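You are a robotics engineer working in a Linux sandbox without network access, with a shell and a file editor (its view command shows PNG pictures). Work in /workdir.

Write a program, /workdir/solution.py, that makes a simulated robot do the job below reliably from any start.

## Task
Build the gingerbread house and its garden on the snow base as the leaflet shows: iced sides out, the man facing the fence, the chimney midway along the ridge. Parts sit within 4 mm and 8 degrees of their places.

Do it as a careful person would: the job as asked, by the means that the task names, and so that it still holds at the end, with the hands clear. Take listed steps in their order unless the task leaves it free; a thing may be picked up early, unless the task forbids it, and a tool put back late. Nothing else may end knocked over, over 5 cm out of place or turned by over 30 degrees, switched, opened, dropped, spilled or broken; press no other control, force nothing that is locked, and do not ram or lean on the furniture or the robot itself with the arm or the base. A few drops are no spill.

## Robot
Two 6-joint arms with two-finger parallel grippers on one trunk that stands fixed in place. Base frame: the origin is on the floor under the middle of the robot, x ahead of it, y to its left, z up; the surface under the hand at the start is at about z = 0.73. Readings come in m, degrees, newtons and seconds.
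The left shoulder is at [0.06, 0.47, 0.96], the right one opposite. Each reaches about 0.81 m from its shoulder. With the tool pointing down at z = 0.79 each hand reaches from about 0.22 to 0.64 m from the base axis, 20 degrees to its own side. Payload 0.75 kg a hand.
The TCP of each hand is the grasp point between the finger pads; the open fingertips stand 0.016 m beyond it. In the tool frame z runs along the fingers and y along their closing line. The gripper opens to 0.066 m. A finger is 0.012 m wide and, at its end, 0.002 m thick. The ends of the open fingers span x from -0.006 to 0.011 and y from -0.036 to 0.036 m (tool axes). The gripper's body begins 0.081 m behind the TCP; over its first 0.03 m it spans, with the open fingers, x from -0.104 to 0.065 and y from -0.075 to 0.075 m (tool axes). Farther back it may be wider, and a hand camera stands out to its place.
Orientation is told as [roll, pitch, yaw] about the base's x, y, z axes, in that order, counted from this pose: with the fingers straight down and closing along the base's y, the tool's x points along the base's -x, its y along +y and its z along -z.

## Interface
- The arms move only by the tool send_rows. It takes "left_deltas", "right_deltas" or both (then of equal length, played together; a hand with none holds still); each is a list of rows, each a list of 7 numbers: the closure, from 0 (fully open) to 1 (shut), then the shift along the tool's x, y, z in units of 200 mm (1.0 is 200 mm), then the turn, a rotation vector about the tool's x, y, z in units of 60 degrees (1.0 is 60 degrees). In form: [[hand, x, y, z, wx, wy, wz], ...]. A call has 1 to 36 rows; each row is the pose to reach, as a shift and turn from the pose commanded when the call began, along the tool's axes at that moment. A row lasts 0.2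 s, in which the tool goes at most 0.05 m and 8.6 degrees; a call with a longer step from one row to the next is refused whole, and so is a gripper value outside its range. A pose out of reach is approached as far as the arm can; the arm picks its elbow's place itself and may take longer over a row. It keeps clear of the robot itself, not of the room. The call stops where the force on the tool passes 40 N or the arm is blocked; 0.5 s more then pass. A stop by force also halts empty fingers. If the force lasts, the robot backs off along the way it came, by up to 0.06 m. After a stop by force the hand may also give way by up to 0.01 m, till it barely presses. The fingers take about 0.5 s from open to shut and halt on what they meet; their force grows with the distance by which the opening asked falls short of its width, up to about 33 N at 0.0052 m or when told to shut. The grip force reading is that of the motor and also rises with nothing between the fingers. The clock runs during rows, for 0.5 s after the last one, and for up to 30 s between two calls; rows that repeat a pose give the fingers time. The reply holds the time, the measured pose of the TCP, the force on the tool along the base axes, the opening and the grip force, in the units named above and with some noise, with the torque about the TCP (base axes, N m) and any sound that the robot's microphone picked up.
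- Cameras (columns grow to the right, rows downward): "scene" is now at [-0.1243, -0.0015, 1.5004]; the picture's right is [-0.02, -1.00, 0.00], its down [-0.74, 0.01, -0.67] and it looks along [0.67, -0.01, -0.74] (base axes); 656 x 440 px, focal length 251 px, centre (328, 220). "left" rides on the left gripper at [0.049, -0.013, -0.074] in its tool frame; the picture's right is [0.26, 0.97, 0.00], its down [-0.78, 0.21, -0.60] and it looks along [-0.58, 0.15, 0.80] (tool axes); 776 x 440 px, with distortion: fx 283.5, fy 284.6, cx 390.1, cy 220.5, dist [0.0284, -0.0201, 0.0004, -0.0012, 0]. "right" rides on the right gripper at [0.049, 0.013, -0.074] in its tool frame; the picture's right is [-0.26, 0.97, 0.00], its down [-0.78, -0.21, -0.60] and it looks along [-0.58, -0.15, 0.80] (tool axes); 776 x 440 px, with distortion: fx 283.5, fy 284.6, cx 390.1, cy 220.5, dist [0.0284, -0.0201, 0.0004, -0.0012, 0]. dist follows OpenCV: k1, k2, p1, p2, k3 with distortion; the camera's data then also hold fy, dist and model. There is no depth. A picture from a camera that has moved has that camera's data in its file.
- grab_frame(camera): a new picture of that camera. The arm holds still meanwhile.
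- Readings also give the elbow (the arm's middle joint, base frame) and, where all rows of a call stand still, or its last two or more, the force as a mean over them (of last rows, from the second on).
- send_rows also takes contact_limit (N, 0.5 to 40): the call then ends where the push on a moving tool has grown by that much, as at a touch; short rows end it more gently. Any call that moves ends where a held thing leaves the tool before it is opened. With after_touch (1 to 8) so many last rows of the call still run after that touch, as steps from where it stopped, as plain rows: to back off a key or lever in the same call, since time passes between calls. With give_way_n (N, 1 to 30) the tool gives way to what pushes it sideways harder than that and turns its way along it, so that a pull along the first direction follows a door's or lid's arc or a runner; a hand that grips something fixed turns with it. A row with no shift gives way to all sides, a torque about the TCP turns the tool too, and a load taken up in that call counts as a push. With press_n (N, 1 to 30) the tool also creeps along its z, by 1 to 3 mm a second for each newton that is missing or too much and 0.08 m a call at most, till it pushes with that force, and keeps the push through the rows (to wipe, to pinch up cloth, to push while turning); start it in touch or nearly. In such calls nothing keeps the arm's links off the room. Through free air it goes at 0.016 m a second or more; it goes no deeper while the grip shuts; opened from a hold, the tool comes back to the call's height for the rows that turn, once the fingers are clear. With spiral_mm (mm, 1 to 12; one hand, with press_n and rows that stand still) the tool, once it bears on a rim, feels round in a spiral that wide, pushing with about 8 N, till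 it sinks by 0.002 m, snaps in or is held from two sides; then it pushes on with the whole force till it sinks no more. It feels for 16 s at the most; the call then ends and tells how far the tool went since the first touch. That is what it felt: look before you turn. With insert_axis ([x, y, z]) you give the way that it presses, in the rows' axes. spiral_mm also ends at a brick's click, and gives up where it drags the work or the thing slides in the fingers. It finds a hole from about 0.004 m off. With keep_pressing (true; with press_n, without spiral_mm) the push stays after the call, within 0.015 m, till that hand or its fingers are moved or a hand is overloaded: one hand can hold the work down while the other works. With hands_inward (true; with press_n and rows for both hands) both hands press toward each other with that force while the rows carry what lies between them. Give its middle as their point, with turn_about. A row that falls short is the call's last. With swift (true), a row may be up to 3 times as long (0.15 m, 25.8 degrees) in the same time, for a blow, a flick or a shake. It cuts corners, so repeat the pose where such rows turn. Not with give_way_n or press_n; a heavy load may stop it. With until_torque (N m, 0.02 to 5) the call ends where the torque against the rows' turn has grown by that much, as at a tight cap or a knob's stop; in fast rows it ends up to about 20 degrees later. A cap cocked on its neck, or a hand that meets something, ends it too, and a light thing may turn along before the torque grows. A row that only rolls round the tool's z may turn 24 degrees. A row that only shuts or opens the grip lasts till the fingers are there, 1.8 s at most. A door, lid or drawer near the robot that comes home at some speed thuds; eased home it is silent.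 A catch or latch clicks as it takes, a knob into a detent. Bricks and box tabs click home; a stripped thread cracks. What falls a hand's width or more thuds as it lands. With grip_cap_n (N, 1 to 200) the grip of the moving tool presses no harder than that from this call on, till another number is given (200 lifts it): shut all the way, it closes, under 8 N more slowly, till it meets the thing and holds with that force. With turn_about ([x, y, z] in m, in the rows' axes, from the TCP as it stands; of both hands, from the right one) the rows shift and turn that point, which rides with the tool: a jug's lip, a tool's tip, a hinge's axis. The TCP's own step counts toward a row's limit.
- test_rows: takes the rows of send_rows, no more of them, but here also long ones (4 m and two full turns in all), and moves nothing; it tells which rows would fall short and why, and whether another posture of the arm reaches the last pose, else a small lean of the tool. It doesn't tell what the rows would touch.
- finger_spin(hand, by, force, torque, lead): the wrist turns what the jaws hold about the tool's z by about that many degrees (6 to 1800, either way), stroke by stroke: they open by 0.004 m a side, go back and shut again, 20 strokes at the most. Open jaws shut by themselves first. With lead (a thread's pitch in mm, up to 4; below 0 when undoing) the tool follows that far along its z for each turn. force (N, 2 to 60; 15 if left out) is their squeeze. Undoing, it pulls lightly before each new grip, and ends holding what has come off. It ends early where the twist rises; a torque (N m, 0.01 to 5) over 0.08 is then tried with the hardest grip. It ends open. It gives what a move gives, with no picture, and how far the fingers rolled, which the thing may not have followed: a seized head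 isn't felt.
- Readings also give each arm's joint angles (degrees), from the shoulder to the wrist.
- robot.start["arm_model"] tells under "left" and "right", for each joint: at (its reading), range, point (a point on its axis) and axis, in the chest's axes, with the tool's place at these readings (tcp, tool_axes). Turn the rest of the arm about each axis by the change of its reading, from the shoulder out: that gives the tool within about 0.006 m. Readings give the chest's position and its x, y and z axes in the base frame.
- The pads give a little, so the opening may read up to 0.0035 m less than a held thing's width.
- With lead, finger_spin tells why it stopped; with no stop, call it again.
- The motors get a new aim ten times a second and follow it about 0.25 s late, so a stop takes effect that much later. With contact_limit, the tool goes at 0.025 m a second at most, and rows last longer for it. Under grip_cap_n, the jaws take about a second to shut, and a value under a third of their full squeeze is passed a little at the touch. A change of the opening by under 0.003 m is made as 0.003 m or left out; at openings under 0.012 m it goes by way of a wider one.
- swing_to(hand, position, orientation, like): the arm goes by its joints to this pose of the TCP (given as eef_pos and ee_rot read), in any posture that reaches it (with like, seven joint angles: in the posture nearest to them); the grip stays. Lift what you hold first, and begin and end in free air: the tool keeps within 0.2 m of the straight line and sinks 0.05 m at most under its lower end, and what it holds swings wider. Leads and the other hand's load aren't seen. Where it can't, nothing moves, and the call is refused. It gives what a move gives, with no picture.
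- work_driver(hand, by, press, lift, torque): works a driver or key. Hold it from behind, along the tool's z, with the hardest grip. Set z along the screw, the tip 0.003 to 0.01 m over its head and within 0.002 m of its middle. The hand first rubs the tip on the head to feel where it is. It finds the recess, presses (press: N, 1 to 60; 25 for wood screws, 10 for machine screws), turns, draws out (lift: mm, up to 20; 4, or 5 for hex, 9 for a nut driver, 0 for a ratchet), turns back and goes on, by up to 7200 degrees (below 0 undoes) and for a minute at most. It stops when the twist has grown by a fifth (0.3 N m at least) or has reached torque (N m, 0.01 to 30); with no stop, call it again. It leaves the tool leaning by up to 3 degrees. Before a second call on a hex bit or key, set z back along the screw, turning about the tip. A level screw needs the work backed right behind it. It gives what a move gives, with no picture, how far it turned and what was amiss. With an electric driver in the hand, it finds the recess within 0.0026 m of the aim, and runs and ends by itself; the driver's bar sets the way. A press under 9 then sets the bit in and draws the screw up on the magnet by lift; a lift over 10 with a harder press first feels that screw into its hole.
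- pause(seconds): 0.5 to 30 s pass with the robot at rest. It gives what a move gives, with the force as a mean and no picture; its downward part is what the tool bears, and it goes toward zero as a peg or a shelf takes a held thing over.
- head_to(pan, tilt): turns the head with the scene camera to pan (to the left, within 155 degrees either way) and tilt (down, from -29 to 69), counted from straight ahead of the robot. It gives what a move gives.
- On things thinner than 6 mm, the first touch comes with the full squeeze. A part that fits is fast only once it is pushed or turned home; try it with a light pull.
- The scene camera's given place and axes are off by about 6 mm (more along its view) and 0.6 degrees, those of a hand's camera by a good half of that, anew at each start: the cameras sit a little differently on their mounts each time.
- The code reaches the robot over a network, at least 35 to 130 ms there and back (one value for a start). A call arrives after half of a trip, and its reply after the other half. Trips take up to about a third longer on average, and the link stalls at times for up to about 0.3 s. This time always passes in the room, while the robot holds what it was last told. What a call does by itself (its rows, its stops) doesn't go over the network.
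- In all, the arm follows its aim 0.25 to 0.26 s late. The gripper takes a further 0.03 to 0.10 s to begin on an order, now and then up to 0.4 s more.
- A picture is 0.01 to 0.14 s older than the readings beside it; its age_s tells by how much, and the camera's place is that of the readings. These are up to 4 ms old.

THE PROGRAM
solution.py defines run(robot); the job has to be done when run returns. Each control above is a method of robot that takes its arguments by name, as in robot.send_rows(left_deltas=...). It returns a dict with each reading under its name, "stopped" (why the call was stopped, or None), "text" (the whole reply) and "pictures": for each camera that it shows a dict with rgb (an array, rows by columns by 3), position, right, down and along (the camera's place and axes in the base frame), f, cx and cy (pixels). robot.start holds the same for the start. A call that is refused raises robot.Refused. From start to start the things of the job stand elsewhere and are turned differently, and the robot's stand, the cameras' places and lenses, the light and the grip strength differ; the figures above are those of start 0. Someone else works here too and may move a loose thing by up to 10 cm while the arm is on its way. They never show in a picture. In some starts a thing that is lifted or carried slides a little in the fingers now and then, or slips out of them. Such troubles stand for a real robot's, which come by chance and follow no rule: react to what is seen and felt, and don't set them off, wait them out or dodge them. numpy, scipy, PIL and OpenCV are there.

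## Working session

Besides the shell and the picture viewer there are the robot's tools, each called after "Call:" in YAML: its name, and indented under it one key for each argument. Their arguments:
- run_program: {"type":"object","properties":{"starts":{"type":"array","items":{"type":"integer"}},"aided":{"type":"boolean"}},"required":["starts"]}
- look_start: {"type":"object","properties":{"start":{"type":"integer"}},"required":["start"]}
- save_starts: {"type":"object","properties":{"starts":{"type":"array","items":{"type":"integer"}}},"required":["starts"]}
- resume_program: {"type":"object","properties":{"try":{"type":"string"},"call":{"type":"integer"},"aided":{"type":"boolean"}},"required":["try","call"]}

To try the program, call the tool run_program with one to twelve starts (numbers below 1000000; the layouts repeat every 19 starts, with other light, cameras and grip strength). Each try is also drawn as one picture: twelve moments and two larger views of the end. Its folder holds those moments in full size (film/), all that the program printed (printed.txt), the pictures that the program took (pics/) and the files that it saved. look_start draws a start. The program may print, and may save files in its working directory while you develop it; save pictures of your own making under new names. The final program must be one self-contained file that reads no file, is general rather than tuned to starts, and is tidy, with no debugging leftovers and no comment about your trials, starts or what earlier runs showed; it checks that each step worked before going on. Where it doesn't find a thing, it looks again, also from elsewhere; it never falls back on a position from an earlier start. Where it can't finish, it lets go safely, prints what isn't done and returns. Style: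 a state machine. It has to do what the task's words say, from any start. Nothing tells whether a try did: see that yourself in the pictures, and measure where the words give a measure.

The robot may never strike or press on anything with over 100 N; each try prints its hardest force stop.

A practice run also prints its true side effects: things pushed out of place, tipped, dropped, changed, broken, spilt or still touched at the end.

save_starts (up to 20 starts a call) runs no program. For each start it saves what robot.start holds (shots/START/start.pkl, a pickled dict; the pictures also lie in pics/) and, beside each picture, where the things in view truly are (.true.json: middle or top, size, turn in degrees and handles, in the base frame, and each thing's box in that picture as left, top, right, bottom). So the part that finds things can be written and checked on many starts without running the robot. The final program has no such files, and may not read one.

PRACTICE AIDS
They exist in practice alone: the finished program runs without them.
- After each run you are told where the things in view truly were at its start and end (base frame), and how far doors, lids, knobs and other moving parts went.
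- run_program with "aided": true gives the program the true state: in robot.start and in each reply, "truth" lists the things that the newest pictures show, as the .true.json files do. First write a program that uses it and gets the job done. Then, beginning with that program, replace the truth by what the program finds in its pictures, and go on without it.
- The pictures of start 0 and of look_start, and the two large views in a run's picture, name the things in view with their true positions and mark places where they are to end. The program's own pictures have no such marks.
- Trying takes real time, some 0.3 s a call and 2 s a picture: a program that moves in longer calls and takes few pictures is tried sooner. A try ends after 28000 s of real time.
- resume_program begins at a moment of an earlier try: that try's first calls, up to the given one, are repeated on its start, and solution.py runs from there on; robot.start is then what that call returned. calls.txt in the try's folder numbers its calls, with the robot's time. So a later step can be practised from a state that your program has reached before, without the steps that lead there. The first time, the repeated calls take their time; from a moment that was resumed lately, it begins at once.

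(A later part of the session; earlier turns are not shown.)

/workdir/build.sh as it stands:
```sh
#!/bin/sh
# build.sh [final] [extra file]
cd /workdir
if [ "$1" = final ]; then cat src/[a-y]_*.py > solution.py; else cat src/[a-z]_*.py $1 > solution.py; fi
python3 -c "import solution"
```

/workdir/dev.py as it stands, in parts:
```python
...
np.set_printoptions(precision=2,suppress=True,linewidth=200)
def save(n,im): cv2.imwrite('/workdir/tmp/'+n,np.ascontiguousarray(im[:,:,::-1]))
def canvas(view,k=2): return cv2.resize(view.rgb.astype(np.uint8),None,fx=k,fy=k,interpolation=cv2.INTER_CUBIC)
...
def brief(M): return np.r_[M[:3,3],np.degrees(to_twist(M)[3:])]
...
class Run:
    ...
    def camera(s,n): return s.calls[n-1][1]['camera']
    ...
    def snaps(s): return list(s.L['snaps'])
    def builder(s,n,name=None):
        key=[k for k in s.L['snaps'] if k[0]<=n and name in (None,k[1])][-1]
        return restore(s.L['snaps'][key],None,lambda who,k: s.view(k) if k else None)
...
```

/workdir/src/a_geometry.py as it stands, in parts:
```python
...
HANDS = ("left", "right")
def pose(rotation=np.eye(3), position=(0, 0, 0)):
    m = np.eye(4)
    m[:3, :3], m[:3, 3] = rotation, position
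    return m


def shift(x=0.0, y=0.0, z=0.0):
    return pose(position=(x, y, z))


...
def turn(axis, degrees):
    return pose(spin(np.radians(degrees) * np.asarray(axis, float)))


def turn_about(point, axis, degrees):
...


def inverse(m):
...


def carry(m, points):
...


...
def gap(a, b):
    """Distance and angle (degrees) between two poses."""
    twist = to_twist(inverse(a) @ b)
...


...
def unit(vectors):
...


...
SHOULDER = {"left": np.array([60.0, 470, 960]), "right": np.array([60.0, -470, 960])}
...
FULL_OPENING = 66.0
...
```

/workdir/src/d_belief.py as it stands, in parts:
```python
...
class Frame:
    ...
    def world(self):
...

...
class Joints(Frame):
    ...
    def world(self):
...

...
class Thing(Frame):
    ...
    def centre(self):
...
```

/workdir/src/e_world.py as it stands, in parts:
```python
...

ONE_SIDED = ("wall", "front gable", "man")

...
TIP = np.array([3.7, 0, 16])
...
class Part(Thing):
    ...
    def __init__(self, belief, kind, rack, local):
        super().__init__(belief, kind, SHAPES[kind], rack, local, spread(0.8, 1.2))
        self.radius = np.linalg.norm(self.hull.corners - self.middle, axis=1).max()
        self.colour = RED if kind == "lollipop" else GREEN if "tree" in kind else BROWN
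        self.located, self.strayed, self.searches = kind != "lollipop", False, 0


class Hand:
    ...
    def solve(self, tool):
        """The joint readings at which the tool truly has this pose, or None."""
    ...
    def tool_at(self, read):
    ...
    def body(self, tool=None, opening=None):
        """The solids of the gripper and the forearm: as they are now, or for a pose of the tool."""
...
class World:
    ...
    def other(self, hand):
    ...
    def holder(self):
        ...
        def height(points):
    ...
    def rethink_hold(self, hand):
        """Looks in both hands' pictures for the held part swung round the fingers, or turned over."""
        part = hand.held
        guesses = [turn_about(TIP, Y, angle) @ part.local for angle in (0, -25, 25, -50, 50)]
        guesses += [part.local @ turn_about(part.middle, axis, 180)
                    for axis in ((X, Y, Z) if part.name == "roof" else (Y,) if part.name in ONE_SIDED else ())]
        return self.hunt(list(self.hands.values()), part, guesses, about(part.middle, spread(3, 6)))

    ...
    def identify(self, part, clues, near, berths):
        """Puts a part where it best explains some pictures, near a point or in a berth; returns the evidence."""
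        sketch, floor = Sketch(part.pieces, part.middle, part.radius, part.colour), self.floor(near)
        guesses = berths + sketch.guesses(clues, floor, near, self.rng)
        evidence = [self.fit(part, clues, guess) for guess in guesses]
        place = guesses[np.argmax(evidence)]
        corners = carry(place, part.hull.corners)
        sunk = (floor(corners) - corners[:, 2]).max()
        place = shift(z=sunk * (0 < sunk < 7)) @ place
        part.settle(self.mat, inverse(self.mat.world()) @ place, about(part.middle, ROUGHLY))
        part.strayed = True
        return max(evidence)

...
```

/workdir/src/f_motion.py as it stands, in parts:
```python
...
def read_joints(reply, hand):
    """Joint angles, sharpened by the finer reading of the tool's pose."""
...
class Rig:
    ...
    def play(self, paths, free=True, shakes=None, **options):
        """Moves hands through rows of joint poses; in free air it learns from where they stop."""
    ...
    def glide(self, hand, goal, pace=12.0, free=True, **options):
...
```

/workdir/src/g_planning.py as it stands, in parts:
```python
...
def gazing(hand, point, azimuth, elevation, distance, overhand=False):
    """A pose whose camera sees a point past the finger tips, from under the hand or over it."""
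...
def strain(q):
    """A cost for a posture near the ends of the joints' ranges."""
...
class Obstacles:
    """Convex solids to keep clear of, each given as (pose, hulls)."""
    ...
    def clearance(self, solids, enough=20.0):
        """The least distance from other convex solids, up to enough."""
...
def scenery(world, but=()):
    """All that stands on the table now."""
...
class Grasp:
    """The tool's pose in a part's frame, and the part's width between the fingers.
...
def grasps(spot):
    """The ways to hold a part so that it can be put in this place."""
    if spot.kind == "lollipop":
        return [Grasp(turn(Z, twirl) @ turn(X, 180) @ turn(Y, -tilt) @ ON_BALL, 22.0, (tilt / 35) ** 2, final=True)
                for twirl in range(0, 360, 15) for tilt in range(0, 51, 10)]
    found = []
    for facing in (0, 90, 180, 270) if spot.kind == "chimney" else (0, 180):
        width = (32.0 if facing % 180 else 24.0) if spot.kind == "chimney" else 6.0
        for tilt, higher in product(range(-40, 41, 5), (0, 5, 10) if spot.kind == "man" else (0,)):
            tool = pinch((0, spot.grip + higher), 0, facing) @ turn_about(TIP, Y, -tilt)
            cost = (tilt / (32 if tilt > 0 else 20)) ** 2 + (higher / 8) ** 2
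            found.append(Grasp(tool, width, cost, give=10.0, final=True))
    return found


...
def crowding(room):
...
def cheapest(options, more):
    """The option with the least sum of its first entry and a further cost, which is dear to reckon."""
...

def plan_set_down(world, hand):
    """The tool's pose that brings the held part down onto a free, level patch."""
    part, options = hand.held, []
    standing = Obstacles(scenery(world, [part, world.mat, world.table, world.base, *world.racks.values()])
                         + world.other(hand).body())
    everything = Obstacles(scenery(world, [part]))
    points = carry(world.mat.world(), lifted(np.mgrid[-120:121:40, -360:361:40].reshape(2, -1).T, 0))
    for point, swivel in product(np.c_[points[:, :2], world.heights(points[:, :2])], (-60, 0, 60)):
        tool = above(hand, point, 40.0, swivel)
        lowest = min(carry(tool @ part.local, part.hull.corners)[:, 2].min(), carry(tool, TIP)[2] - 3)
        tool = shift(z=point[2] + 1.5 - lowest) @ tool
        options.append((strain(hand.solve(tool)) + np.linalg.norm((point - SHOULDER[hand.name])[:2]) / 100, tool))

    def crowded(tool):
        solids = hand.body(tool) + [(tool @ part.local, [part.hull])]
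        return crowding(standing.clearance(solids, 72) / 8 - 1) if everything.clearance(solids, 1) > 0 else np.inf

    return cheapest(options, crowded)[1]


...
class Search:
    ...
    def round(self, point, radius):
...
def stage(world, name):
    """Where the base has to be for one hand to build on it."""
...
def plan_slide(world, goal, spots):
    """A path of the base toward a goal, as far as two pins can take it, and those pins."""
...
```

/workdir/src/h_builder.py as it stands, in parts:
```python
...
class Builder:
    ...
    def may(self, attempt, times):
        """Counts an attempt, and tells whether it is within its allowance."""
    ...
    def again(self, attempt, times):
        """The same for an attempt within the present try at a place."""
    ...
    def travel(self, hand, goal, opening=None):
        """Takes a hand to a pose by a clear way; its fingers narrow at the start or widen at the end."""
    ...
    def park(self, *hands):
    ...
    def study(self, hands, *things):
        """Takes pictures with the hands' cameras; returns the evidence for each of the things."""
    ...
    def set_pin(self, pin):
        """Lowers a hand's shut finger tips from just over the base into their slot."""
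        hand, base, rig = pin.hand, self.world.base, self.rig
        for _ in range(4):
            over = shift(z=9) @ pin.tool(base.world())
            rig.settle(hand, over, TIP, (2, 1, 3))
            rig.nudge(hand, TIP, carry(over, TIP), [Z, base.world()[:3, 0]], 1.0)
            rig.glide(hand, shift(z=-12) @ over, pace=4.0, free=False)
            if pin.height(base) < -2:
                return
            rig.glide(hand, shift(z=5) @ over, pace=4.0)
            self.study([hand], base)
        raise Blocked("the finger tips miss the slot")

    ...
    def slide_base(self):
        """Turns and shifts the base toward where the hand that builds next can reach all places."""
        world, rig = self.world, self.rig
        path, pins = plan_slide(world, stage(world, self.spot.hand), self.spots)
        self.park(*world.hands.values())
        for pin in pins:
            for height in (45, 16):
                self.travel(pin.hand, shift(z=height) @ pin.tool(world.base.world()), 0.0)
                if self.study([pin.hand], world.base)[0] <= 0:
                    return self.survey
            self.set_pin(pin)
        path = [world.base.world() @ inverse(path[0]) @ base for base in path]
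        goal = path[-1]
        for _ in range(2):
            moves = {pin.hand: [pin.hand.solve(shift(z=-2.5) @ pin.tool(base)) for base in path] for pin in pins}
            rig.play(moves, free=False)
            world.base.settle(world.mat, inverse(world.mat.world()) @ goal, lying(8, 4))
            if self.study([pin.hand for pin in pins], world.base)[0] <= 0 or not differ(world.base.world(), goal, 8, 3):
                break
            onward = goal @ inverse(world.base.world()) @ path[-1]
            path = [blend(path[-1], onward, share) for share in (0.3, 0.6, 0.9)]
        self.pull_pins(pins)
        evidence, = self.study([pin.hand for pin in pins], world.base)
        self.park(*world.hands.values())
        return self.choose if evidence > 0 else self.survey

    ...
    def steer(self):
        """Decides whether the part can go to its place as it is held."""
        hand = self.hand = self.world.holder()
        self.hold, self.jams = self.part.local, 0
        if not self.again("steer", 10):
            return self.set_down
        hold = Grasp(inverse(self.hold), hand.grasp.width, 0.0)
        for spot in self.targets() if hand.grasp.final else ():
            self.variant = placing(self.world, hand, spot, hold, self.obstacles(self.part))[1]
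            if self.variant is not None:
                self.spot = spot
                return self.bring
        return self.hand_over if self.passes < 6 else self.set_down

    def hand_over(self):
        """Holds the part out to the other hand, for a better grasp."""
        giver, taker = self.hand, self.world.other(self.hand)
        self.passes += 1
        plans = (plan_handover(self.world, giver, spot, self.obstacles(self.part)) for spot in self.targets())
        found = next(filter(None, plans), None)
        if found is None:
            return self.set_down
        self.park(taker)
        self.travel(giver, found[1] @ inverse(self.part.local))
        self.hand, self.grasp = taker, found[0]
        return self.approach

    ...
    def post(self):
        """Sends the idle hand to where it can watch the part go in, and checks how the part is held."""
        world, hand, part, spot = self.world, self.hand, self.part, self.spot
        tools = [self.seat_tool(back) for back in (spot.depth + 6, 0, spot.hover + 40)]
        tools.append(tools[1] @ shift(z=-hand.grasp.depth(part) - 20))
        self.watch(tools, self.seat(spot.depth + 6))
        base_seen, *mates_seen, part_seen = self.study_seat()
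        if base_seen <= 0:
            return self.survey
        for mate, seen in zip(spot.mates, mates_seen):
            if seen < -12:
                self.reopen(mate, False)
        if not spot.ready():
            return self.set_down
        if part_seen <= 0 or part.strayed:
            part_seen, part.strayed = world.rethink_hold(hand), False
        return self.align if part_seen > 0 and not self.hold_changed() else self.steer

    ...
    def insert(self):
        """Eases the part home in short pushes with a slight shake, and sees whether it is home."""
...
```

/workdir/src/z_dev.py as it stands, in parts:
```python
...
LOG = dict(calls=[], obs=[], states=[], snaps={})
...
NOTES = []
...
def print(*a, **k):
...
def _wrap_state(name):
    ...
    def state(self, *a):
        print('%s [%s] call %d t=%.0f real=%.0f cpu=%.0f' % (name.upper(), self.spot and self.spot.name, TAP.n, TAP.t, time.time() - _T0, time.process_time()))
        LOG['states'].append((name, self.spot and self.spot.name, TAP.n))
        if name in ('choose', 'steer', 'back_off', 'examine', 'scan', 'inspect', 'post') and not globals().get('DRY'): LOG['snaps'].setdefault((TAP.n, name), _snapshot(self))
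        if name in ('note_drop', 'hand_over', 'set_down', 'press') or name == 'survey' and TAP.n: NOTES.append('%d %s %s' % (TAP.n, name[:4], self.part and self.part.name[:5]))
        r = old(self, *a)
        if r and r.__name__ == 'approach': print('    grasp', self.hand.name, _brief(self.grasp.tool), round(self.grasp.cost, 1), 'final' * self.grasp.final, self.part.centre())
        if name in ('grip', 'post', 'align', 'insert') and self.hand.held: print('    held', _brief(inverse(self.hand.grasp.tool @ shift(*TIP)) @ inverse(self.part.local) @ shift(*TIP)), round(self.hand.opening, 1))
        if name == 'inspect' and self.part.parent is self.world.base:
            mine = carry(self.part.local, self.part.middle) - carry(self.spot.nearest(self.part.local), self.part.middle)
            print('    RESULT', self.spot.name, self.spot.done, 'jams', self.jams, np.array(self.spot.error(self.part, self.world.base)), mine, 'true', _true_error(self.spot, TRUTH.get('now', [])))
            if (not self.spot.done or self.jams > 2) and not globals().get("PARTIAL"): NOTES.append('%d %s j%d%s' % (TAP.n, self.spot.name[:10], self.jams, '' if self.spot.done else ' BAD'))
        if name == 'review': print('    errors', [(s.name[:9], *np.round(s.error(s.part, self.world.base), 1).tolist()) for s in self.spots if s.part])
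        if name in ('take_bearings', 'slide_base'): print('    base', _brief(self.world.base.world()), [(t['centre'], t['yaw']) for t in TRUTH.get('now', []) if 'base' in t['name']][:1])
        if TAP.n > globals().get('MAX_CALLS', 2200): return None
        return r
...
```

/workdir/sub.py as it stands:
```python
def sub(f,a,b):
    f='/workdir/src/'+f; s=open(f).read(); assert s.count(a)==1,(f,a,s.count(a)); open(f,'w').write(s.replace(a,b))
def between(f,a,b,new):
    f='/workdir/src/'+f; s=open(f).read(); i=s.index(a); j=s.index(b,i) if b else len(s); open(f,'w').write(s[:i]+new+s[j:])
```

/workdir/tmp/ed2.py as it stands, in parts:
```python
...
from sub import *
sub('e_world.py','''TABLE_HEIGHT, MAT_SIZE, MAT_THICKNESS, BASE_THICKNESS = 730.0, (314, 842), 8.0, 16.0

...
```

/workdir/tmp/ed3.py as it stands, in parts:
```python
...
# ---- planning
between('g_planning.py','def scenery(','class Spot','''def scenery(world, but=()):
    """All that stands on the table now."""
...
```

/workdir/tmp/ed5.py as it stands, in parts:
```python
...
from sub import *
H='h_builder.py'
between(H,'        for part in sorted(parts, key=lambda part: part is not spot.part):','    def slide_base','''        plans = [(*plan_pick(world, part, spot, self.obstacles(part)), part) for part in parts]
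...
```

```bash
cd /workdir && cat > tmp/e.py <<'E'
import sys; sys.path.insert(0,'/workdir')
from sub import *
# far plates
sub('g_planning.py','''            found.append(Grasp(tool, width, cost, give=10.0, final=True))''','''            found.append(Grasp(tool, width, cost, play, give, final=True))''')
sub('g_planning.py','''    found = []
    for facing in (0, 90, 180, 270) if''','''    found, (play, give) = [], (30.0, 22.0) if "gable" in spot.kind else (16.0, 10.0)
    for facing in (0, 90, 180, 270) if''')
# light pins
sub('h_builder.py','rig.glide(hand, shift(z=-12) @ over, pace=4.0, free=False)','rig.glide(hand, shift(z=-10.5) @ over, pace=4.0, free=False)')
sub('h_builder.py','''        goal = path[-1]
        for _ in range(2):
            moves = {pin.hand: [pin.hand.solve(shift(z=-2.5) @ pin.tool(base)) for base in path] for pin in pins}
            rig.play(moves, free=False)
''','''        goal, lifts = path[-1], {pin: shift(z=pin.height(world.base) - pin.point[2]) for pin in pins}
        for _ in range(2):
            moves = {pin.hand: [pin.hand.solve(lifts[pin] @ pin.tool(base)) for base in path] for pin in pins}
            rig.play(moves, free=False)
''')
sub('h_builder.py','''        """Turns and shifts the base toward where the hand that builds next can reach all places."""''','''        """Turns and shifts the base toward where the hand that builds next can reach all places.

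        The finger tips barely bear on it meanwhile, or the mat would come along.
        """''')
# which way round
sub('e_world.py','ONE_SIDED = ("wall", "front gable", "man")','LOOK_ALIKE_FLIPS = {"wall": (Y,), "front gable": (Y,), "man": (Y,), "roof": (X, Y, Z)}')
sub('e_world.py','''        guesses += [part.local @ turn_about(part.middle, axis, 180)
                    for axis in ((X, Y, Z) if part.name == "roof" else (Y,) if part.name in ONE_SIDED else ())]
''','''        guesses += [part.local @ turn_about(part.middle, axis, 180) for axis in LOOK_ALIKE_FLIPS.get(part.name, ())]
''')
sub('e_world.py','''        part.strayed = True
''','''        part.doubted = part.name in LOOK_ALIKE_FLIPS
''')
sub('e_world.py','self.located, self.strayed, self.searches','self.located, self.doubted, self.searches')
sub('h_builder.py','''            if seen < -12:''','''            if seen < -20:''')
sub('h_builder.py','''        if part_seen <= 0 or part.strayed:
            part_seen, part.strayed = world.rethink_hold(hand), False
''','''        if part_seen <= 0 or part.doubted:
            part_seen = world.rethink_hold(hand)
            part.doubted = gap(self.hold, part.local)[1] > 90
''')
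sub('h_builder.py','''        if not self.again("steer", 10):
            return self.set_down
        hold =''','''        if self.part.doubted and self.may(("present", self.part, self.wanted.tries, self.passes), 2):
            return self.present
        if not self.again("steer", 10):
            return self.set_down
        hold =''')
sub('h_builder.py','''    def hand_over(self):''','''    def present(self):
        """Shows a stray part's iced side to the other hand's camera, to be sure which way round it is held."""
        hand, viewer = self.hand, self.world.other(self.hand)
        found = plan_showing(self.world, hand)
        if found:
            self.park(viewer)
            self.travel(hand, found[0])
            self.travel(viewer, found[1], FULL_OPENING)
            self.study([hand, viewer])
            self.part.doubted = self.world.rethink_hold(hand) <= 0 or gap(self.hold, self.part.local)[1] > 90
            self.park(viewer)
        return self.steer

    def hand_over(self):''')
sub('g_planning.py','''def plan_set_down(world, hand):''','''def plan_showing(world, holder):
    """The poses of a hand and of the idle one in which the latter's camera faces the held part's iced side."""
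    part, viewer, obstacles = holder.held, world.other(holder), Obstacles(scenery(world, [holder.held]))
    options, point = [], np.array([350.0, 0, 960])
    for azimuth, elevation, overhand in product(range(0, 360, 20), range(-30, 61, 15), (False, True)):
        vantage = gazing(viewer, point, azimuth, elevation, 230, overhand)
        normal = unit(carry(vantage, viewer.camera.local[:3, 3]) - point)
        across, cost = unit(np.cross(Z, normal)), strain(viewer.solve(vantage))
        facing = pose(np.c_[across, np.cross(normal, across), normal], point)
        for twirl, slant in product(range(0, 360, 20), (-30, 0, 30)) if cost < 8 else ():
            tool = facing @ turn(X, slant) @ turn(Z, twirl) @ shift(*-part.middle) @ inverse(part.local)
            options.append((cost + strain(holder.solve(tool)) + abs(slant) / 30, tool, vantage))

    def crowded(tool, vantage):
        arms = holder.body(tool) + [(tool @ part.local, [part.hull])], viewer.body(vantage, FULL_OPENING)
        room = min(Obstacles(arms[0]).clearance(arms[1], 50), obstacles.clearance(arms[0] + arms[1], 50))
        return crowding(room / 3 - 8)

    return cheapest(options, crowded)[1]


def plan_set_down(world, hand):''')
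sub('z_dev.py',"if name in ('note_drop', 'hand_over', 'set_down', 'press')","if name in ('note_drop', 'hand_over', 'set_down', 'press', 'present')")
E
python3 tmp/e.py; grep -n "strayed" src/*.py; ./build.sh; cat > tmp/a.py <<'E'
import sys; sys.path.insert(0,'/workdir')
from dev import *
import glob
for f in ['048_start130']+['047_start%d'%s for s in (100,101,103,105,106,110,114)]:
    R=Run(f); out=[]
    for n,st in R.snaps():
        if st!='steer': continue
        b=R.builder(n,'steer'); p=b.part
        if getattr(p,'strayed',0) and p.name in LOOK_ALIKE_FLIPS:
            t=time.time(); h=b.world.holder(); r=plan_showing(b.world,h)
            out.append('%d %s %s up%+.0f %s %.1fs'%(n,p.name[:4],'edge' if h.grasp.sink else 'face',p.local[2,2],'None' if r is None else '%.1f'%(strain(h.solve(r[0]))+strain(b.world.other(h).solve(r[1]))),time.time()-t))
    print(f,out)
E
python3 tmp/a.py
```

```text
048_start130 ['264 roof edge up+1 0.1 0.4s', '278 roof face up+0 0.0 0.3s']
047_start100 ['184 fron face up-0 0.0 0.3s', '199 fron face up+0 0.0 0.3s', '214 fron face up-0 0.0 0.4s', '311 roof edge up-1 0.4 2.0s', '325 roof face up-0 0.0 0.4s', '344 roof face up-0 0.0 0.4s']
047_start101 ['630 man edge up-1 0.0 2.1s', '654 man edge up-1 None 2.6s', '668 man face up-0 0.0 0.4s', '683 man face up+0 0.0 0.4s']
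047_start103 ['103 wall face up+0 0.0 0.4s', '235 roof edge up+1 0.0 0.4s', '249 roof face up+0 0.0 0.4s', '385 roof edge up+1 0.0 0.4s', '399 roof face up-0 0.1 0.4s', '460 roof face up+0 0.0 0.4s', '630 roof edge up+1 0.2 0.5s', '644 roof face up-0 0.0 0.4s', '660 roof face up-0 0.0 0.3s']
047_start105 []
047_start106 ['191 fron face up+0 0.0 0.4s', '283 roof face up-0 0.0 0.4s']
047_start110 ['115 wall face up+0 0.0 0.4s', '237 roof edge up+1 0.1 0.5s', '251 roof face up+0 0.0 0.4s']
047_start114 ['184 fron face up-0 0.0 0.4s', '562 man edge up-1 None 2.5s', '578 man face up-0 0.0 0.4s']
```

```bash
cd /workdir && cat > tmp/e.py <<'E'
import sys; sys.path.insert(0,'/workdir')
from sub import *
sub('e_world.py','''        part.doubted = part.name in LOOK_ALIKE_FLIPS
''','''        facing = max(unit(clue.camera[:3, 3] - part.centre()) @ place[:3, 2] for clue in clues)
        part.doubted = part.name in LOOK_ALIKE_FLIPS and facing < 0.4
''')
E
python3 tmp/e.py; cat > exp/x_lean.py <<'E'

PARTIAL = True
_taking = taking
def taking(hand, part, grasp):
    tool, lean = _taking(hand, part, grasp)
    if 'gable' in part.name and grasp.give and part.parent.name == 'plate rack' and part.parent.world()[0, 3] < 510:
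        tool = part.world() @ grasp.tool; pivot = carry(tool, TIP); axis = unit(np.cross(pivot - SHOULDER[hand.name], Z))
        hinge = part.world()[:3, 0]; tool = turn_about(pivot, hinge * np.sign(hinge @ axis), 20) @ tool
    if LOG['states'][-1][0] == 'grip' and 'gable' in part.name: NOTES.append('lean %.0f' % gap(tool, part.world() @ grasp.tool)[1])
    return tool, lean
def dev_setup(b):
    for s in b.spots:
        if not ('wall' in s.name or 'gable' in s.name or s.name == 'left forked tree half'): s.tries = s.most_tries
    b.attempts['review'] = 2
E
./build.sh exp/x_lean.py
```

```text
(no output)
```

Call:
run_program:
  starts: [118,120,125,115,117,119]
  aided: true

```text
start 118: the program ran to its end; ended at 485 s after 280 calls; force stops 0; side effects: none; picture: runs/049_start118/film.png
truly, at the start (base frame, m): snow base middle [0.471, 0.028, 0.746], turned -131.0 degrees; gingerbread side wall middle [0.407, 0.335, 0.776], turned -90.0 degrees; gingerbread side wall middle [0.459, 0.335, 0.776], turned -90.0 degrees; gingerbread front gable middle [0.667, 0.335, 0.797], turned -90.0 degrees; gingerbread back gable middle [0.615, 0.335, 0.797], turned -90.0 degrees; gingerbread roof panel middle [0.511, 0.335, 0.784], turned -90.0 degrees; gingerbread roof panel middle [0.563, 0.335, 0.784], turned -90.0 degrees; gingerbread chimney middle [0.617, -0.325, 0.773], turned -90.0 degrees; forked tree half middle [0.482, -0.235, 0.771], turned -90.0 degrees; pointed tree half middle [0.547, -0.235, 0.774], turned -90.0 degrees; forked tree half middle [0.482, -0.325, 0.771], turned -90.0 degrees; pointed tree half middle [0.547, -0.325, 0.774], turned -90.0 degrees; gingerbread fence middle [0.417, -0.231, 0.76], turned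 -90.0 degrees; gingerbread fence middle [0.417, -0.329, 0.76], turned -90.0 degrees; gingerbread man middle [0.612, -0.223, 0.771], turned -90.0 degrees; red lollipop middle [0.679, -0.315, 0.772], turned -90.0 degrees
truly, at the end (base frame, m): snow base middle [0.451, 0.008, 0.746], turned -38.0 degrees; gingerbread side wall middle [0.508, 0.007, 0.782], turned 51.0 degrees; gingerbread side wall middle [0.437, 0.063, 0.782], turned -129.0 degrees; gingerbread front gable middle [0.447, 0.004, 0.813], turned -38.0 degrees; gingerbread back gable middle [0.498, 0.066, 0.814], turned 142.0 degrees; gingerbread roof panel middle [0.511, 0.335, 0.784], turned -90.0 degrees; gingerbread roof panel middle [0.563, 0.335, 0.784], turned -90.0 degrees; gingerbread chimney middle [0.617, -0.325, 0.773], turned -90.0 degrees; forked tree half middle [0.347, 0.04, 0.776], turned -38.0 degrees; pointed tree half middle [0.547, -0.235, 0.774], turned -90.0 degrees; forked tree half middle [0.482, -0.325, 0.771], turned -90.0 degrees; pointed tree half middle [0.547, -0.325, 0.774], turned -90.0 degrees; gingerbread fence middle [0.417, -0.231, 0.76], turned -90.0 degrees; gingerbread fence middle [0.417, -0.329, 0.76], turned -90.0 degrees; gingerbread man middle [0.612, -0.223, 0.771], turned -90.0 degrees; red lollipop middle [0.679, -0.315, 0.772], turned -90.0 degrees
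NOTES 108 surv back ; lean 6; lean 13; 279 not done: right lollipop; 279 not done: left lollipop
OFF [] calls 280 t 484.7 real 796 cpu 56

start 120: the program ran to its end; ended at 449 s after 277 calls; force stops 0; side effects: none; picture: runs/049_start120/film.png
truly, at the start (base frame, m): snow base middle [0.371, 0.117, 0.746], turned -88.0 degrees; gingerbread side wall middle [0.357, 0.335, 0.776], turned -90.0 degrees; gingerbread side wall middle [0.409, 0.335, 0.776], turned -90.0 degrees; gingerbread front gable middle [0.617, 0.335, 0.797], turned -90.0 degrees; gingerbread back gable middle [0.565, 0.335, 0.797], turned -90.0 degrees; gingerbread roof panel middle [0.461, 0.335, 0.784], turned -90.0 degrees; gingerbread roof panel middle [0.513, 0.335, 0.784], turned -90.0 degrees; gingerbread chimney middle [0.567, -0.325, 0.773], turned -90.0 degrees; forked tree half middle [0.432, -0.235, 0.771], turned -90.0 degrees; pointed tree half middle [0.497, -0.235, 0.774], turned -90.0 degrees; forked tree half middle [0.432, -0.325, 0.771], turned -90.0 degrees; pointed tree half middle [0.497, -0.325, 0.774], turned -90.0 degrees; gingerbread fence middle [0.367, -0.231, 0.76], turned -90.0 degrees; gingerbread fence middle [0.367, -0.329, 0.76], turned -90.0 degrees; gingerbread man middle [0.562, -0.223, 0.771], turned -90.0 degrees; red lollipop middle [0.629, -0.315, 0.772], turned -90.0 degrees
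truly, at the end (base frame, m): snow base middle [0.43, -0.002, 0.746], turned -40.0 degrees; gingerbread side wall middle [0.487, -0.004, 0.782], turned 51.0 degrees; gingerbread side wall middle [0.417, 0.053, 0.782], turned -129.0 degrees; gingerbread front gable middle [0.427, -0.007, 0.813], turned -40.0 degrees; gingerbread back gable middle [0.559, 0.333, 0.797], turned -90.0 degrees; gingerbread roof panel middle [0.462, 0.334, 0.784], turned -90.0 degrees; gingerbread roof panel middle [0.514, 0.334, 0.784], turned -90.0 degrees; gingerbread chimney middle [0.568, -0.326, 0.773], turned -90.0 degrees; forked tree half middle [0.433, -0.236, 0.771], turned -90.0 degrees; pointed tree half middle [0.498, -0.236, 0.774], turned -90.0 degrees; forked tree half middle [0.325, 0.033, 0.776], turned -39.0 degrees; pointed tree half middle [0.498, -0.326, 0.774], turned -90.0 degrees; gingerbread fence middle [0.368, -0.232, 0.76], turned -90.0 degrees; gingerbread fence middle [0.368, -0.33, 0.76], turned -90.0 degrees; gingerbread man middle [0.563, -0.224, 0.771], turned -90.0 degrees; red lollipop middle [0.63, -0.316, 0.772], turned -90.0 degrees
NOTES lean 20; lean 20; lean 20; lean 20; lean 20; lean 20; lean 20; lean 20; 276 not done: right lollipop; 276 not done: left lollipop
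OFF [] calls 277 t 449.3 real 701 cpu 51

start 125: the program ran to its end; ended at 430 s after 266 calls; force stops 0; side effects: none; picture: runs/049_start125/film.png
truly, at the start (base frame, m): snow base middle [0.449, 0.089, 0.746], turned -38.0 degrees; gingerbread side wall middle [0.357, 0.335, 0.776], turned -90.0 degrees; gingerbread side wall middle [0.409, 0.335, 0.776], turned -90.0 degrees; gingerbread front gable middle [0.617, 0.335, 0.797], turned -90.0 degrees; gingerbread back gable middle [0.565, 0.335, 0.797], turned -90.0 degrees; gingerbread roof panel middle [0.461, 0.335, 0.784], turned -90.0 degrees; gingerbread roof panel middle [0.513, 0.335, 0.784], turned -90.0 degrees; gingerbread chimney middle [0.567, -0.325, 0.773], turned -90.0 degrees; forked tree half middle [0.432, -0.235, 0.771], turned -90.0 degrees; pointed tree half middle [0.497, -0.235, 0.774], turned -90.0 degrees; forked tree half middle [0.432, -0.325, 0.771], turned -90.0 degrees; pointed tree half middle [0.497, -0.325, 0.774], turned -90.0 degrees; gingerbread fence middle [0.367, -0.231, 0.76], turned -90.0 degrees; gingerbread fence middle [0.367, -0.329, 0.76], turned -90.0 degrees; gingerbread man middle [0.562, -0.223, 0.771], turned -90.0 degrees; red lollipop middle [0.644, -0.148, 0.741], turned -108.0 degrees
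truly, at the end (base frame, m): snow base middle [0.427, 0.006, 0.746], turned -40.0 degrees; gingerbread side wall middle [0.415, 0.062, 0.782], turned -131.0 degrees; gingerbread side wall middle [0.485, 0.005, 0.782], turned 50.0 degrees; gingerbread front gable middle [0.607, 0.335, 0.797], turned -90.0 degrees; gingerbread back gable middle [0.475, 0.064, 0.813], turned 140.0 degrees; gingerbread roof panel middle [0.459, 0.335, 0.784], turned -90.0 degrees; gingerbread roof panel middle [0.511, 0.335, 0.784], turned -90.0 degrees; gingerbread chimney middle [0.567, -0.325, 0.773], turned -90.0 degrees; forked tree half middle [0.323, 0.041, 0.776], turned -39.0 degrees; pointed tree half middle [0.496, -0.235, 0.774], turned -90.0 degrees; forked tree half middle [0.432, -0.325, 0.771], turned -90.0 degrees; pointed tree half middle [0.497, -0.325, 0.774], turned -90.0 degrees; gingerbread fence middle [0.366, -0.231, 0.76], turned -90.0 degrees; gingerbread fence middle [0.367, -0.329, 0.76], turned -90.0 degrees; gingerbread man middle [0.561, -0.223, 0.771], turned -90.0 degrees; red lollipop middle [0.597, -0.216, 0.754], turned 4.0 degrees
NOTES lean 20; lean 20; lean 20; lean 20; lean 20; lean 20; lean 20; lean 20; 265 not done: right lollipop; 265 not done: left lollipop
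OFF [] calls 266 t 430.2 real 673 cpu 48

start 115: the program ran to its end; ended at 435 s after 272 calls; force stops 0; side effects: none; picture: runs/049_start115/film.png
truly, at the start (base frame, m): snow base middle [0.52, 0.006, 0.746], turned -64.0 degrees; gingerbread side wall middle [0.407, 0.335, 0.776], turned -90.0 degrees; gingerbread side wall middle [0.459, 0.335, 0.776], turned -90.0 degrees; gingerbread front gable middle [0.667, 0.335, 0.797], turned -90.0 degrees; gingerbread back gable middle [0.615, 0.335, 0.797], turned -90.0 degrees; gingerbread roof panel middle [0.511, 0.335, 0.784], turned -90.0 degrees; gingerbread roof panel middle [0.563, 0.335, 0.784], turned -90.0 degrees; gingerbread chimney middle [0.617, -0.325, 0.773], turned -90.0 degrees; forked tree half middle [0.482, -0.235, 0.771], turned -90.0 degrees; pointed tree half middle [0.547, -0.235, 0.774], turned -90.0 degrees; forked tree half middle [0.482, -0.325, 0.771], turned -90.0 degrees; pointed tree half middle [0.547, -0.325, 0.774], turned -90.0 degrees; gingerbread fence middle [0.417, -0.231, 0.76], turned -90.0 degrees; gingerbread fence middle [0.417, -0.329, 0.76], turned -90.0 degrees; gingerbread man middle [0.612, -0.223, 0.771], turned -90.0 degrees; red lollipop middle [0.687, -0.339, 0.741], turned 99.0 degrees
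truly, at the end (base frame, m): snow base middle [0.451, -0.003, 0.746], turned -40.0 degrees; gingerbread side wall middle [0.439, 0.053, 0.782], turned -129.0 degrees; gingerbread side wall middle [0.509, -0.004, 0.782], turned 51.0 degrees; gingerbread front gable middle [0.449, -0.006, 0.813], turned -39.0 degrees; gingerbread back gable middle [0.499, 0.057, 0.813], turned 141.0 degrees; gingerbread roof panel middle [0.511, 0.335, 0.784], turned -90.0 degrees; gingerbread roof panel middle [0.563, 0.335, 0.784], turned -90.0 degrees; gingerbread chimney middle [0.617, -0.325, 0.773], turned -90.0 degrees; forked tree half middle [0.482, -0.235, 0.771], turned -90.0 degrees; pointed tree half middle [0.547, -0.235, 0.774], turned -90.0 degrees; forked tree half middle [0.347, 0.032, 0.776], turned -40.0 degrees; pointed tree half middle [0.547, -0.325, 0.774], turned -90.0 degrees; gingerbread fence middle [0.417, -0.231, 0.76], turned -90.0 degrees; gingerbread fence middle [0.417, -0.329, 0.76], turned -90.0 degrees; gingerbread man middle [0.612, -0.223, 0.771], turned -90.0 degrees; red lollipop middle [0.689, -0.209, 0.741], turned 91.0 degrees
NOTES lean 0; lean 8; 271 not done: right lollipop; 271 not done: left lollipop
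OFF [] calls 272 t 434.4 real 752 cpu 50

start 117: the program ran to its end; ended at 1006 s after 534 calls; force stops 0; side effects: none; picture: runs/049_start117/film.png
truly, at the start (base frame, m): snow base middle [0.546, 0.036, 0.746], turned 90.0 degrees; gingerbread side wall middle [0.409, 0.327, 0.776], turned -90.0 degrees; gingerbread side wall middle [0.461, 0.327, 0.776], turned -90.0 degrees; gingerbread front gable middle [0.669, 0.327, 0.797], turned -90.0 degrees; gingerbread back gable middle [0.617, 0.327, 0.797], turned -90.0 degrees; gingerbread roof panel middle [0.513, 0.327, 0.784], turned -90.0 degrees; gingerbread roof panel middle [0.565, 0.327, 0.784], turned -90.0 degrees; gingerbread chimney middle [0.617, -0.333, 0.773], turned -90.0 degrees; forked tree half middle [0.482, -0.243, 0.771], turned -90.0 degrees; pointed tree half middle [0.547, -0.243, 0.774], turned -90.0 degrees; forked tree half middle [0.482, -0.333, 0.771], turned -90.0 degrees; pointed tree half middle [0.547, -0.333, 0.774], turned -90.0 degrees; gingerbread fence middle [0.417, -0.239, 0.76], turned -90.0 degrees; gingerbread fence middle [0.417, -0.337, 0.76], turned -90.0 degrees; gingerbread man middle [0.612, -0.231, 0.771], turned -90.0 degrees; red lollipop middle [0.679, -0.323, 0.772], turned -90.0 degrees
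truly, at the end (base frame, m): snow base middle [0.447, 0.039, 0.746], turned -37.0 degrees; gingerbread side wall middle [0.432, 0.093, 0.782], turned -127.0 degrees; gingerbread side wall middle [0.504, 0.04, 0.782], turned 53.0 degrees; gingerbread front gable middle [0.749, 0.352, 0.797], turned -95.0 degrees; gingerbread back gable middle [0.691, 0.357, 0.797], turned -95.0 degrees; gingerbread roof panel middle [0.592, 0.365, 0.784], turned -95.0 degrees; gingerbread roof panel middle [0.644, 0.361, 0.784], turned -95.0 degrees; gingerbread chimney middle [0.632, -0.3, 0.773], turned -95.0 degrees; forked tree half middle [0.507, -0.199, 0.771], turned -95.0 degrees; pointed tree half middle [0.572, -0.205, 0.774], turned -95.0 degrees; forked tree half middle [0.342, 0.067, 0.776], turned 143.0 degrees; pointed tree half middle [0.564, -0.294, 0.774], turned -95.0 degrees; gingerbread fence middle [0.443, -0.189, 0.76], turned -95.0 degrees; gingerbread fence middle [0.434, -0.287, 0.76], turned -95.0 degrees; gingerbread man middle [0.638, -0.199, 0.771], turned -95.0 degrees; red lollipop middle [0.696, -0.296, 0.772], turned -95.0 degrees
NOTES 88 surv None; 130 surv None; 176 surv wall; lean 22; 322 surv None; 457 hand forke; 473 hand forke; 489 hand forke; 533 not done: right lollipop; 533 not done: left lollipop
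OFF [] calls 534 t 1005.4 real 1659 cpu 146

start 119: the program ran to its end; ended at 487 s after 287 calls; force stops 0; side effects: none; picture: runs/049_start119/film.png
truly, at the start (base frame, m): snow base middle [0.412, -0.055, 0.746], turned 6.0 degrees; gingerbread side wall middle [0.357, 0.335, 0.776], turned -90.0 degrees; gingerbread side wall middle [0.409, 0.335, 0.776], turned -90.0 degrees; gingerbread front gable middle [0.617, 0.335, 0.797], turned -90.0 degrees; gingerbread back gable middle [0.565, 0.335, 0.797], turned -90.0 degrees; gingerbread roof panel middle [0.461, 0.335, 0.784], turned -90.0 degrees; gingerbread roof panel middle [0.513, 0.335, 0.784], turned -90.0 degrees; gingerbread chimney middle [0.567, -0.325, 0.773], turned -90.0 degrees; forked tree half middle [0.432, -0.235, 0.771], turned -90.0 degrees; pointed tree half middle [0.497, -0.235, 0.774], turned -90.0 degrees; forked tree half middle [0.432, -0.325, 0.771], turned -90.0 degrees; pointed tree half middle [0.497, -0.325, 0.774], turned -90.0 degrees; gingerbread fence middle [0.367, -0.231, 0.76], turned -90.0 degrees; gingerbread fence middle [0.367, -0.329, 0.76], turned -90.0 degrees; gingerbread man middle [0.562, -0.223, 0.771], turned -90.0 degrees; red lollipop middle [0.629, -0.315, 0.772], turned -90.0 degrees
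truly, at the end (base frame, m): snow base middle [0.42, 0.002, 0.746], turned -42.0 degrees; gingerbread side wall middle [0.409, 0.058, 0.782], turned -132.0 degrees; gingerbread side wall middle [0.476, -0.002, 0.782], turned 48.0 degrees; gingerbread front gable middle [0.609, 0.333, 0.797], turned -90.0 degrees; gingerbread back gable middle [0.557, 0.334, 0.797], turned -90.0 degrees; gingerbread roof panel middle [0.461, 0.335, 0.784], turned -90.0 degrees; gingerbread roof panel middle [0.513, 0.335, 0.784], turned -90.0 degrees; gingerbread chimney middle [0.567, -0.325, 0.773], turned -90.0 degrees; forked tree half middle [0.318, 0.041, 0.776], turned 138.0 degrees; pointed tree half middle [0.497, -0.235, 0.774], turned -90.0 degrees; forked tree half middle [0.432, -0.325, 0.771], turned -90.0 degrees; pointed tree half middle [0.497, -0.325, 0.774], turned -90.0 degrees; gingerbread fence middle [0.367, -0.231, 0.76], turned -90.0 degrees; gingerbread fence middle [0.367, -0.329, 0.76], turned -90.0 degrees; gingerbread man middle [0.562, -0.223, 0.771], turned -90.0 degrees; red lollipop middle [0.629, -0.315, 0.772], turned -90.0 degrees
NOTES lean 20; lean 20; lean 20; lean 20; lean 20; lean 20; lean 20; lean 20; lean 20; lean 20; lean 20; lean 20; lean 20; 286 not done: right lollipop; 286 not done: left lollipop
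OFF [] calls 287 t 487.2 real 687 cpu 47
```

```bash
cd /workdir; cat > tmp/sl.py <<'E'
import sys; sys.path.insert(0,'/workdir')
from dev import *
np.set_printoptions(precision=0,suppress=True,linewidth=200)
for run in sys.argv[1:]:
    R=Run(run); st=R.L['states']; C=R.calls; print('==',run)
    def pos(n,step,name):
        while 0<n<=len(C):
            t=[t for t in C[n-1][2].get('truth') or [] if name in t['name']] if C[n-1][0]=='grab_frame' else []
            if t: return np.r_[np.array(t[0]['centre'][:2])*1000,t[0]['yaw']]
            n+=step
        return np.zeros(3)
    for k,s in enumerate(st[:-1]):
        if s[0]!='slide_base': continue
        a,b=s[2],st[k+1][2]
        both=[n for n in range(a+1,b+1) if 'left_deltas' in C[n-1][1] and 'right_deltas' in C[n-1][1]][:-1]
        F=[np.array([C[n-1][2][h+'_contact_force'] for h in HANDS]) for n in both]
        print(a,'base',pos(a,-1,'snow'),pos(b,-1,'snow'),'man moved',pos(b,-1,'bread man')-pos(a,-1,'bread man'),*['%d z%s h%s'%(n,f[:,2],np.linalg.norm(f[:,:2],axis=1)) for n,f in zip(both,F)],st[k+1][0])
E
python3 tmp/sl.py 049_start117 049_start118 049_start120 049_start125 049_start115 049_start119
```

```text
== 049_start117
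18 base [546.  36.  90.] [452.  75.  35.] man moved [0. 0. 0.] 34 z[-2.  6.] h[ 3. 10.] 37 z[-2.  8.] h[ 1. 14.] choose
44 base [452.  75.  35.] [445. 118.  -9.] man moved [0. 0. 0.] 58 z[13.  4.] h[ 5. 13.] 61 z[4. 3.] h[ 5. 12.] choose
68 base [445. 118.  -9.] [505. 160. -32.] man moved [22. 42. -7.] 81 z[10.  2.] h[10.  5.] survey
106 base [505. 160. -32.] [485. 133. -63.] man moved [0. 0. 0.] 123 z[4. 1.] h[4. 4.] survey
148 base [485. 133. -63.] [458. 113. -84.] man moved [0. 0. 0.] 163 z[-3.  4.] h[7. 8.] 166 z[ 2. -2.] h[5. 9.] choose
299 base [458. 113. -84.] [444.  49. -59.] man moved [  3. -10.   2.] 315 z[ 8. 15.] h[16. 13.] survey
340 base [444.  49. -59.] [449.  39. -36.] man moved [1. 0. 0.] 353 z[8. 8.] h[12. 13.] 356 z[8. 7.] h[11. 10.] choose
363 base [449.  39. -36.] [449.  39. -36.] man moved [0. 0. 0.] 377 z[-2. -3.] h[5. 7.] choose
384 base [449.  39. -36.] [448.  39. -37.] man moved [0. 0. 0.] 397 z[ 1. -2.] h[5. 8.] choose
404 base [448.  39. -37.] [447.  39. -37.] man moved [0. 0. 0.] 419 z[-2. -5.] h[5. 7.] choose
426 base [447.  39. -37.] [447.  39. -37.] man moved [0. 0. 0.] 439 z[-2. -2.] h[6. 5.] choose
== 049_start118
18 base [ 471.   28. -131.] [448. 108. -90.] man moved [0. 0. 0.] 32 z[-1.  4.] h[ 9. 10.] 35 z[-2.  3.] h[ 9. 12.] choose
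215 base [448. 107. -90.] [451.   8. -38.] man moved [0. 0. 0.] 233 z[5. 3.] h[8. 9.] 236 z[4. 3.] h[9. 9.] choose
== 049_start120
18 base [371. 117. -88.] [420. 110. -90.] man moved [ 1. -1.  0.] 31 z[12.  5.] h[14. 11.] choose
205 base [420. 109. -90.] [430.  -2. -40.] man moved [0. 0. 0.] 221 z[2. 5.] h[7. 9.] 224 z[2. 5.] h[ 8. 12.] choose
== 049_start125
18 base [449.  89. -38.] [432. 108. -87.] man moved [0. 0. 0.] 33 z[7. 4.] h[8. 5.] 36 z[10.  0.] h[12.  5.] choose
205 base [431. 108. -87.] [427.   6. -40.] man moved [0. 0. 0.] 220 z[4. 5.] h[9. 9.] choose
== 049_start115
18 base [520.   6. -64.] [447. 108. -90.] man moved [0. 0. 0.] 33 z[-4.  4.] h[9. 7.] 36 z[-4.  4.] h[9. 5.] choose
176 base [447. 108. -90.] [451.  -3. -40.] man moved [0. 0. 0.] 192 z[5. 4.] h[9. 7.] 195 z[3. 3.] h[7. 9.] choose
== 049_start119
18 base [412. -55.   6.] [426. 104. -90.] man moved [0. 0. 0.] 31 z[8. 2.] h[9. 7.] 34 z[4. 2.] h[7. 7.] choose
230 base [425. 104. -90.] [420.   2. -42.] man moved [0. 0. 0.] 245 z[0. 4.] h[ 5. 10.] 248 z[8. 5.] h[12. 13.] choose
```

```bash
cd /workdir && cat > tmp/a.py <<'E'
import pickle,numpy as np
for run in ('049_start120','049_start125','049_start119','049_start118','049_start117'):
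    L=pickle.load(open(f'runs/{run}/log.pkl','rb')); st=L['states']; out=[]
    for k,s in enumerate(st[:-1]):
        if s[0]=='grip' and 'gable' in s[1]:
            for n in range(s[2]+1,st[k+1][2]+1):
                name,kw,r=L['calls'][n-1]
                if 'grip_cap_n' in kw: out.append('%s %.1f/%.0fN %s'%(s[1][0],r['left_opening']*1000,r['left_gripper_force'],st[k+1][0][:2]))
    print(run,out)
E
python3 tmp/a.py; grep -A3 "GRIP \[.*gable" runs/049_start1{18,20,25}/trace.txt | grep held | cut -c1-100
```

```text
049_start120 ['b 12.2/18N ch', 'b 11.8/18N ch', 'b 12.2/19N ch', 'b 11.4/19N ch', 'b 11.4/14N ch', 'b 12.2/19N ch', 'f 12.2/19N ch', 'f 10.6/18N st']
049_start125 ['b 10.2/17N st', 'f 11.2/18N ch', 'f 11.4/19N ch', 'f 12.0/19N ch', 'f 11.8/21N ch', 'f 11.7/21N ch', 'f 11.8/21N ch', 'f 12.2/21N ch']
049_start119 ['b 11.6/18N ch', 'b 11.9/19N ch', 'b 11.2/20N ch', 'b 12.2/19N ch', 'b 11.2/19N ch', 'b 11.9/17N ch', 'b 12.2/17N ch', 'f 12.2/19N ch', 'f 11.9/19N ch', 'f 11.9/17N ch', 'f 11.6/18N ch', 'f 11.6/18N ch', 'f 12.2/17N ch']
049_start118 ['b 6.7/23N st', 'f 8.9/20N st']
049_start117 ['b 14.0/16N ch']
runs/049_start118/trace.txt-    held [-0.9  0.4  0.  -1.2  0.5 -0.2] 5.9
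runs/049_start118/trace.txt-    held [-2.4 -0.   0.1 -1.5 -0.1 -1.1] 6.3
runs/049_start120/trace.txt-    held [-1.7 -0.   3.   0.5 -0.2 -0.1] 6.1
runs/049_start125/trace.txt-    held [ 0.4 -0.1  2.3  0.1  0.5  0.1] 6.2
```

```bash
cd /workdir && cat > tmp/a.py <<'E'
import sys; sys.path.insert(0,'/workdir')
from dev import *
np.set_printoptions(precision=1,suppress=True,linewidth=200)
R=Run('049_start117')
for n0,n1 in ((68,81),(106,123),(299,315),(363,377)):
    b=R.builder(n0,'choose'); w=b.world
    path,pins=plan_slide(w,stage(w,'left' if n0<200 else 'right'),b.spots)
    print(n0,'plan',[brief(path[k])[[0,1,5]] for k in (0,len(path)//2,-1)],[(p.hand.name,p.point[:2],round(p.cost,1)) for p in pins])
    for n in range(n0+1,n1+1):
        name,kw,r=R.calls[n-1]
        if name!='send_rows': continue
        s=''
        for h in HANDS:
            if h+'_deltas' in kw:
                t=carry(w.hands[h].tool_at(read_joints(r,h)),TIP)
                if t[2]<760: s+=' %s %d tip %s F %s'%(h[0],len(kw[h+'_deltas']),t,np.array(r[h+'_contact_force']))
        if s: print('  ',n,s)
E
python3 tmp/a.py; python3 show.py 049_start117 78,82,83,316,317,378 0.8 2 - raw
```

```text
68 plan [array([453.7, 112.8,  -9.9]), array([454.2,  61.2, -51.9]), array([454.5,  94.8, -90. ])] [('left', array([-106.,  -40.]), np.float64(0.9)), ('right', array([ 68., -95.]), np.float64(5.4))]
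   73  l 2 tip [343.4  94.4 756.3] F [-1.8  2.6  0.6]
   74  l 3 tip [343.1  93.8 748.6] F [-3.6  4.9  7.4]
   79  r 2 tip [505.1   8.5 757.9] F [-5.7 -4.8  1.3]
   80  r 5 tip [506.1   9.5 750.3] F [ 1.8 -0.5  4. ]
   81  l 22 tip [402.3 175.5 754.8] F [-8.2 -5.7 10. ] r 22 tip [360.8  27.7 749.6] F [-3.8 -3.6  1.7]
106 plan [array([515.4, 154.4, -32.4]), array([483.6,  64.2, -63.1]), array([455.7,  94.6, -90. ])] [('left', array([-106.,  -40.]), np.float64(1.0)), ('right', array([ 68., -95.]), np.float64(8.5))]
   111  l 2 tip [405.4 179.2 757.4] F [ 0.6 -1.   1.9]
   112  l 5 tip [404.8 179.  747.8] F [-5.4  6.9  8. ]
   117  r 3 tip [521.5  36.3 754.9] F [-5.8 -5.5  2.2]
   118  r 1 tip [523.4  36.5 755.1] F [-5.6 -5.3  1.7]
   120  r 1 tip [523.8  37.9 759.2] F [ 4.6  3.3 -1.8]
   121  r 1 tip [522.6  36.7 757.3] F [ 4.5  3.  -0.5]
   122  r 5 tip [525.   38.  751.1] F [-1.9 -2.1  5.9]
   123  l 18 tip [416.6 195.3 750.8] F [-4.  -1.   4.1] r 18 tip [359.7  26.7 749. ] F [-2.7 -2.3  0.8]
299 plan [array([468.5, 107.9, -84.8]), array([461.9,  52.5, -59.6]), array([456.4,  49.5, -38. ])] [('left', array([-106.,  -40.]), np.float64(0.8)), ('right', array([ 68., -95.]), np.float64(1.1))]
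   306  l 3 tip [418.8 208.7 757.7] F [-1.5  0.6  2.1]
   307  l 3 tip [419.1 208.7 748.6] F [-2.8  2.3  5.4]
   312  r 2 tip [380.6  32.1 757.9] F [0.6 0.9 1.6]
   313  r 1 tip [378.1  31.7 754.4] F [1.7 0.8 0.9]
   314  r 2 tip [379.2  32.4 749.4] F [-4.6 -8.4  6.5]
   315  l 14 tip [373.  109.2 746.7] F [ 3.3 15.3  8.3] r 14 tip [448.9 -65.5 758.5] F [-9.6 -9.  15.1]
363 plan [array([457.4,  35.2, -36.6]), array([457. ,  34.6, -37.3]), array([456.6,  35.1, -38. ])] [('left', array([-106.,  -40.]), np.float64(0.7)), ('right', array([ 68., -95.]), np.float64(0.1))]
   368  l 2 tip [350.7  64.6 757.7] F [-0.2  0.6  0.7]
   369  l 1 tip [348.4  68.4 754.7] F [-1.   0.7  1.4]
   370  l 3 tip [347.8  68.4 746.7] F [-1.5  2.   2.8]
   375  r 3 tip [456.4 -82.2 756.7] F [0.4 0.1 1.8]
   376  r 5 tip [456.4 -82.8 746.6] F [-0.1  0.   3. ]
   377  l 5 tip [348.2  67.6 747.4] F [ 1.6 -4.3 -2.3] r 5 tip [455.9 -82.8 747. ] F [ 5.3  4.4 -2.9]
```

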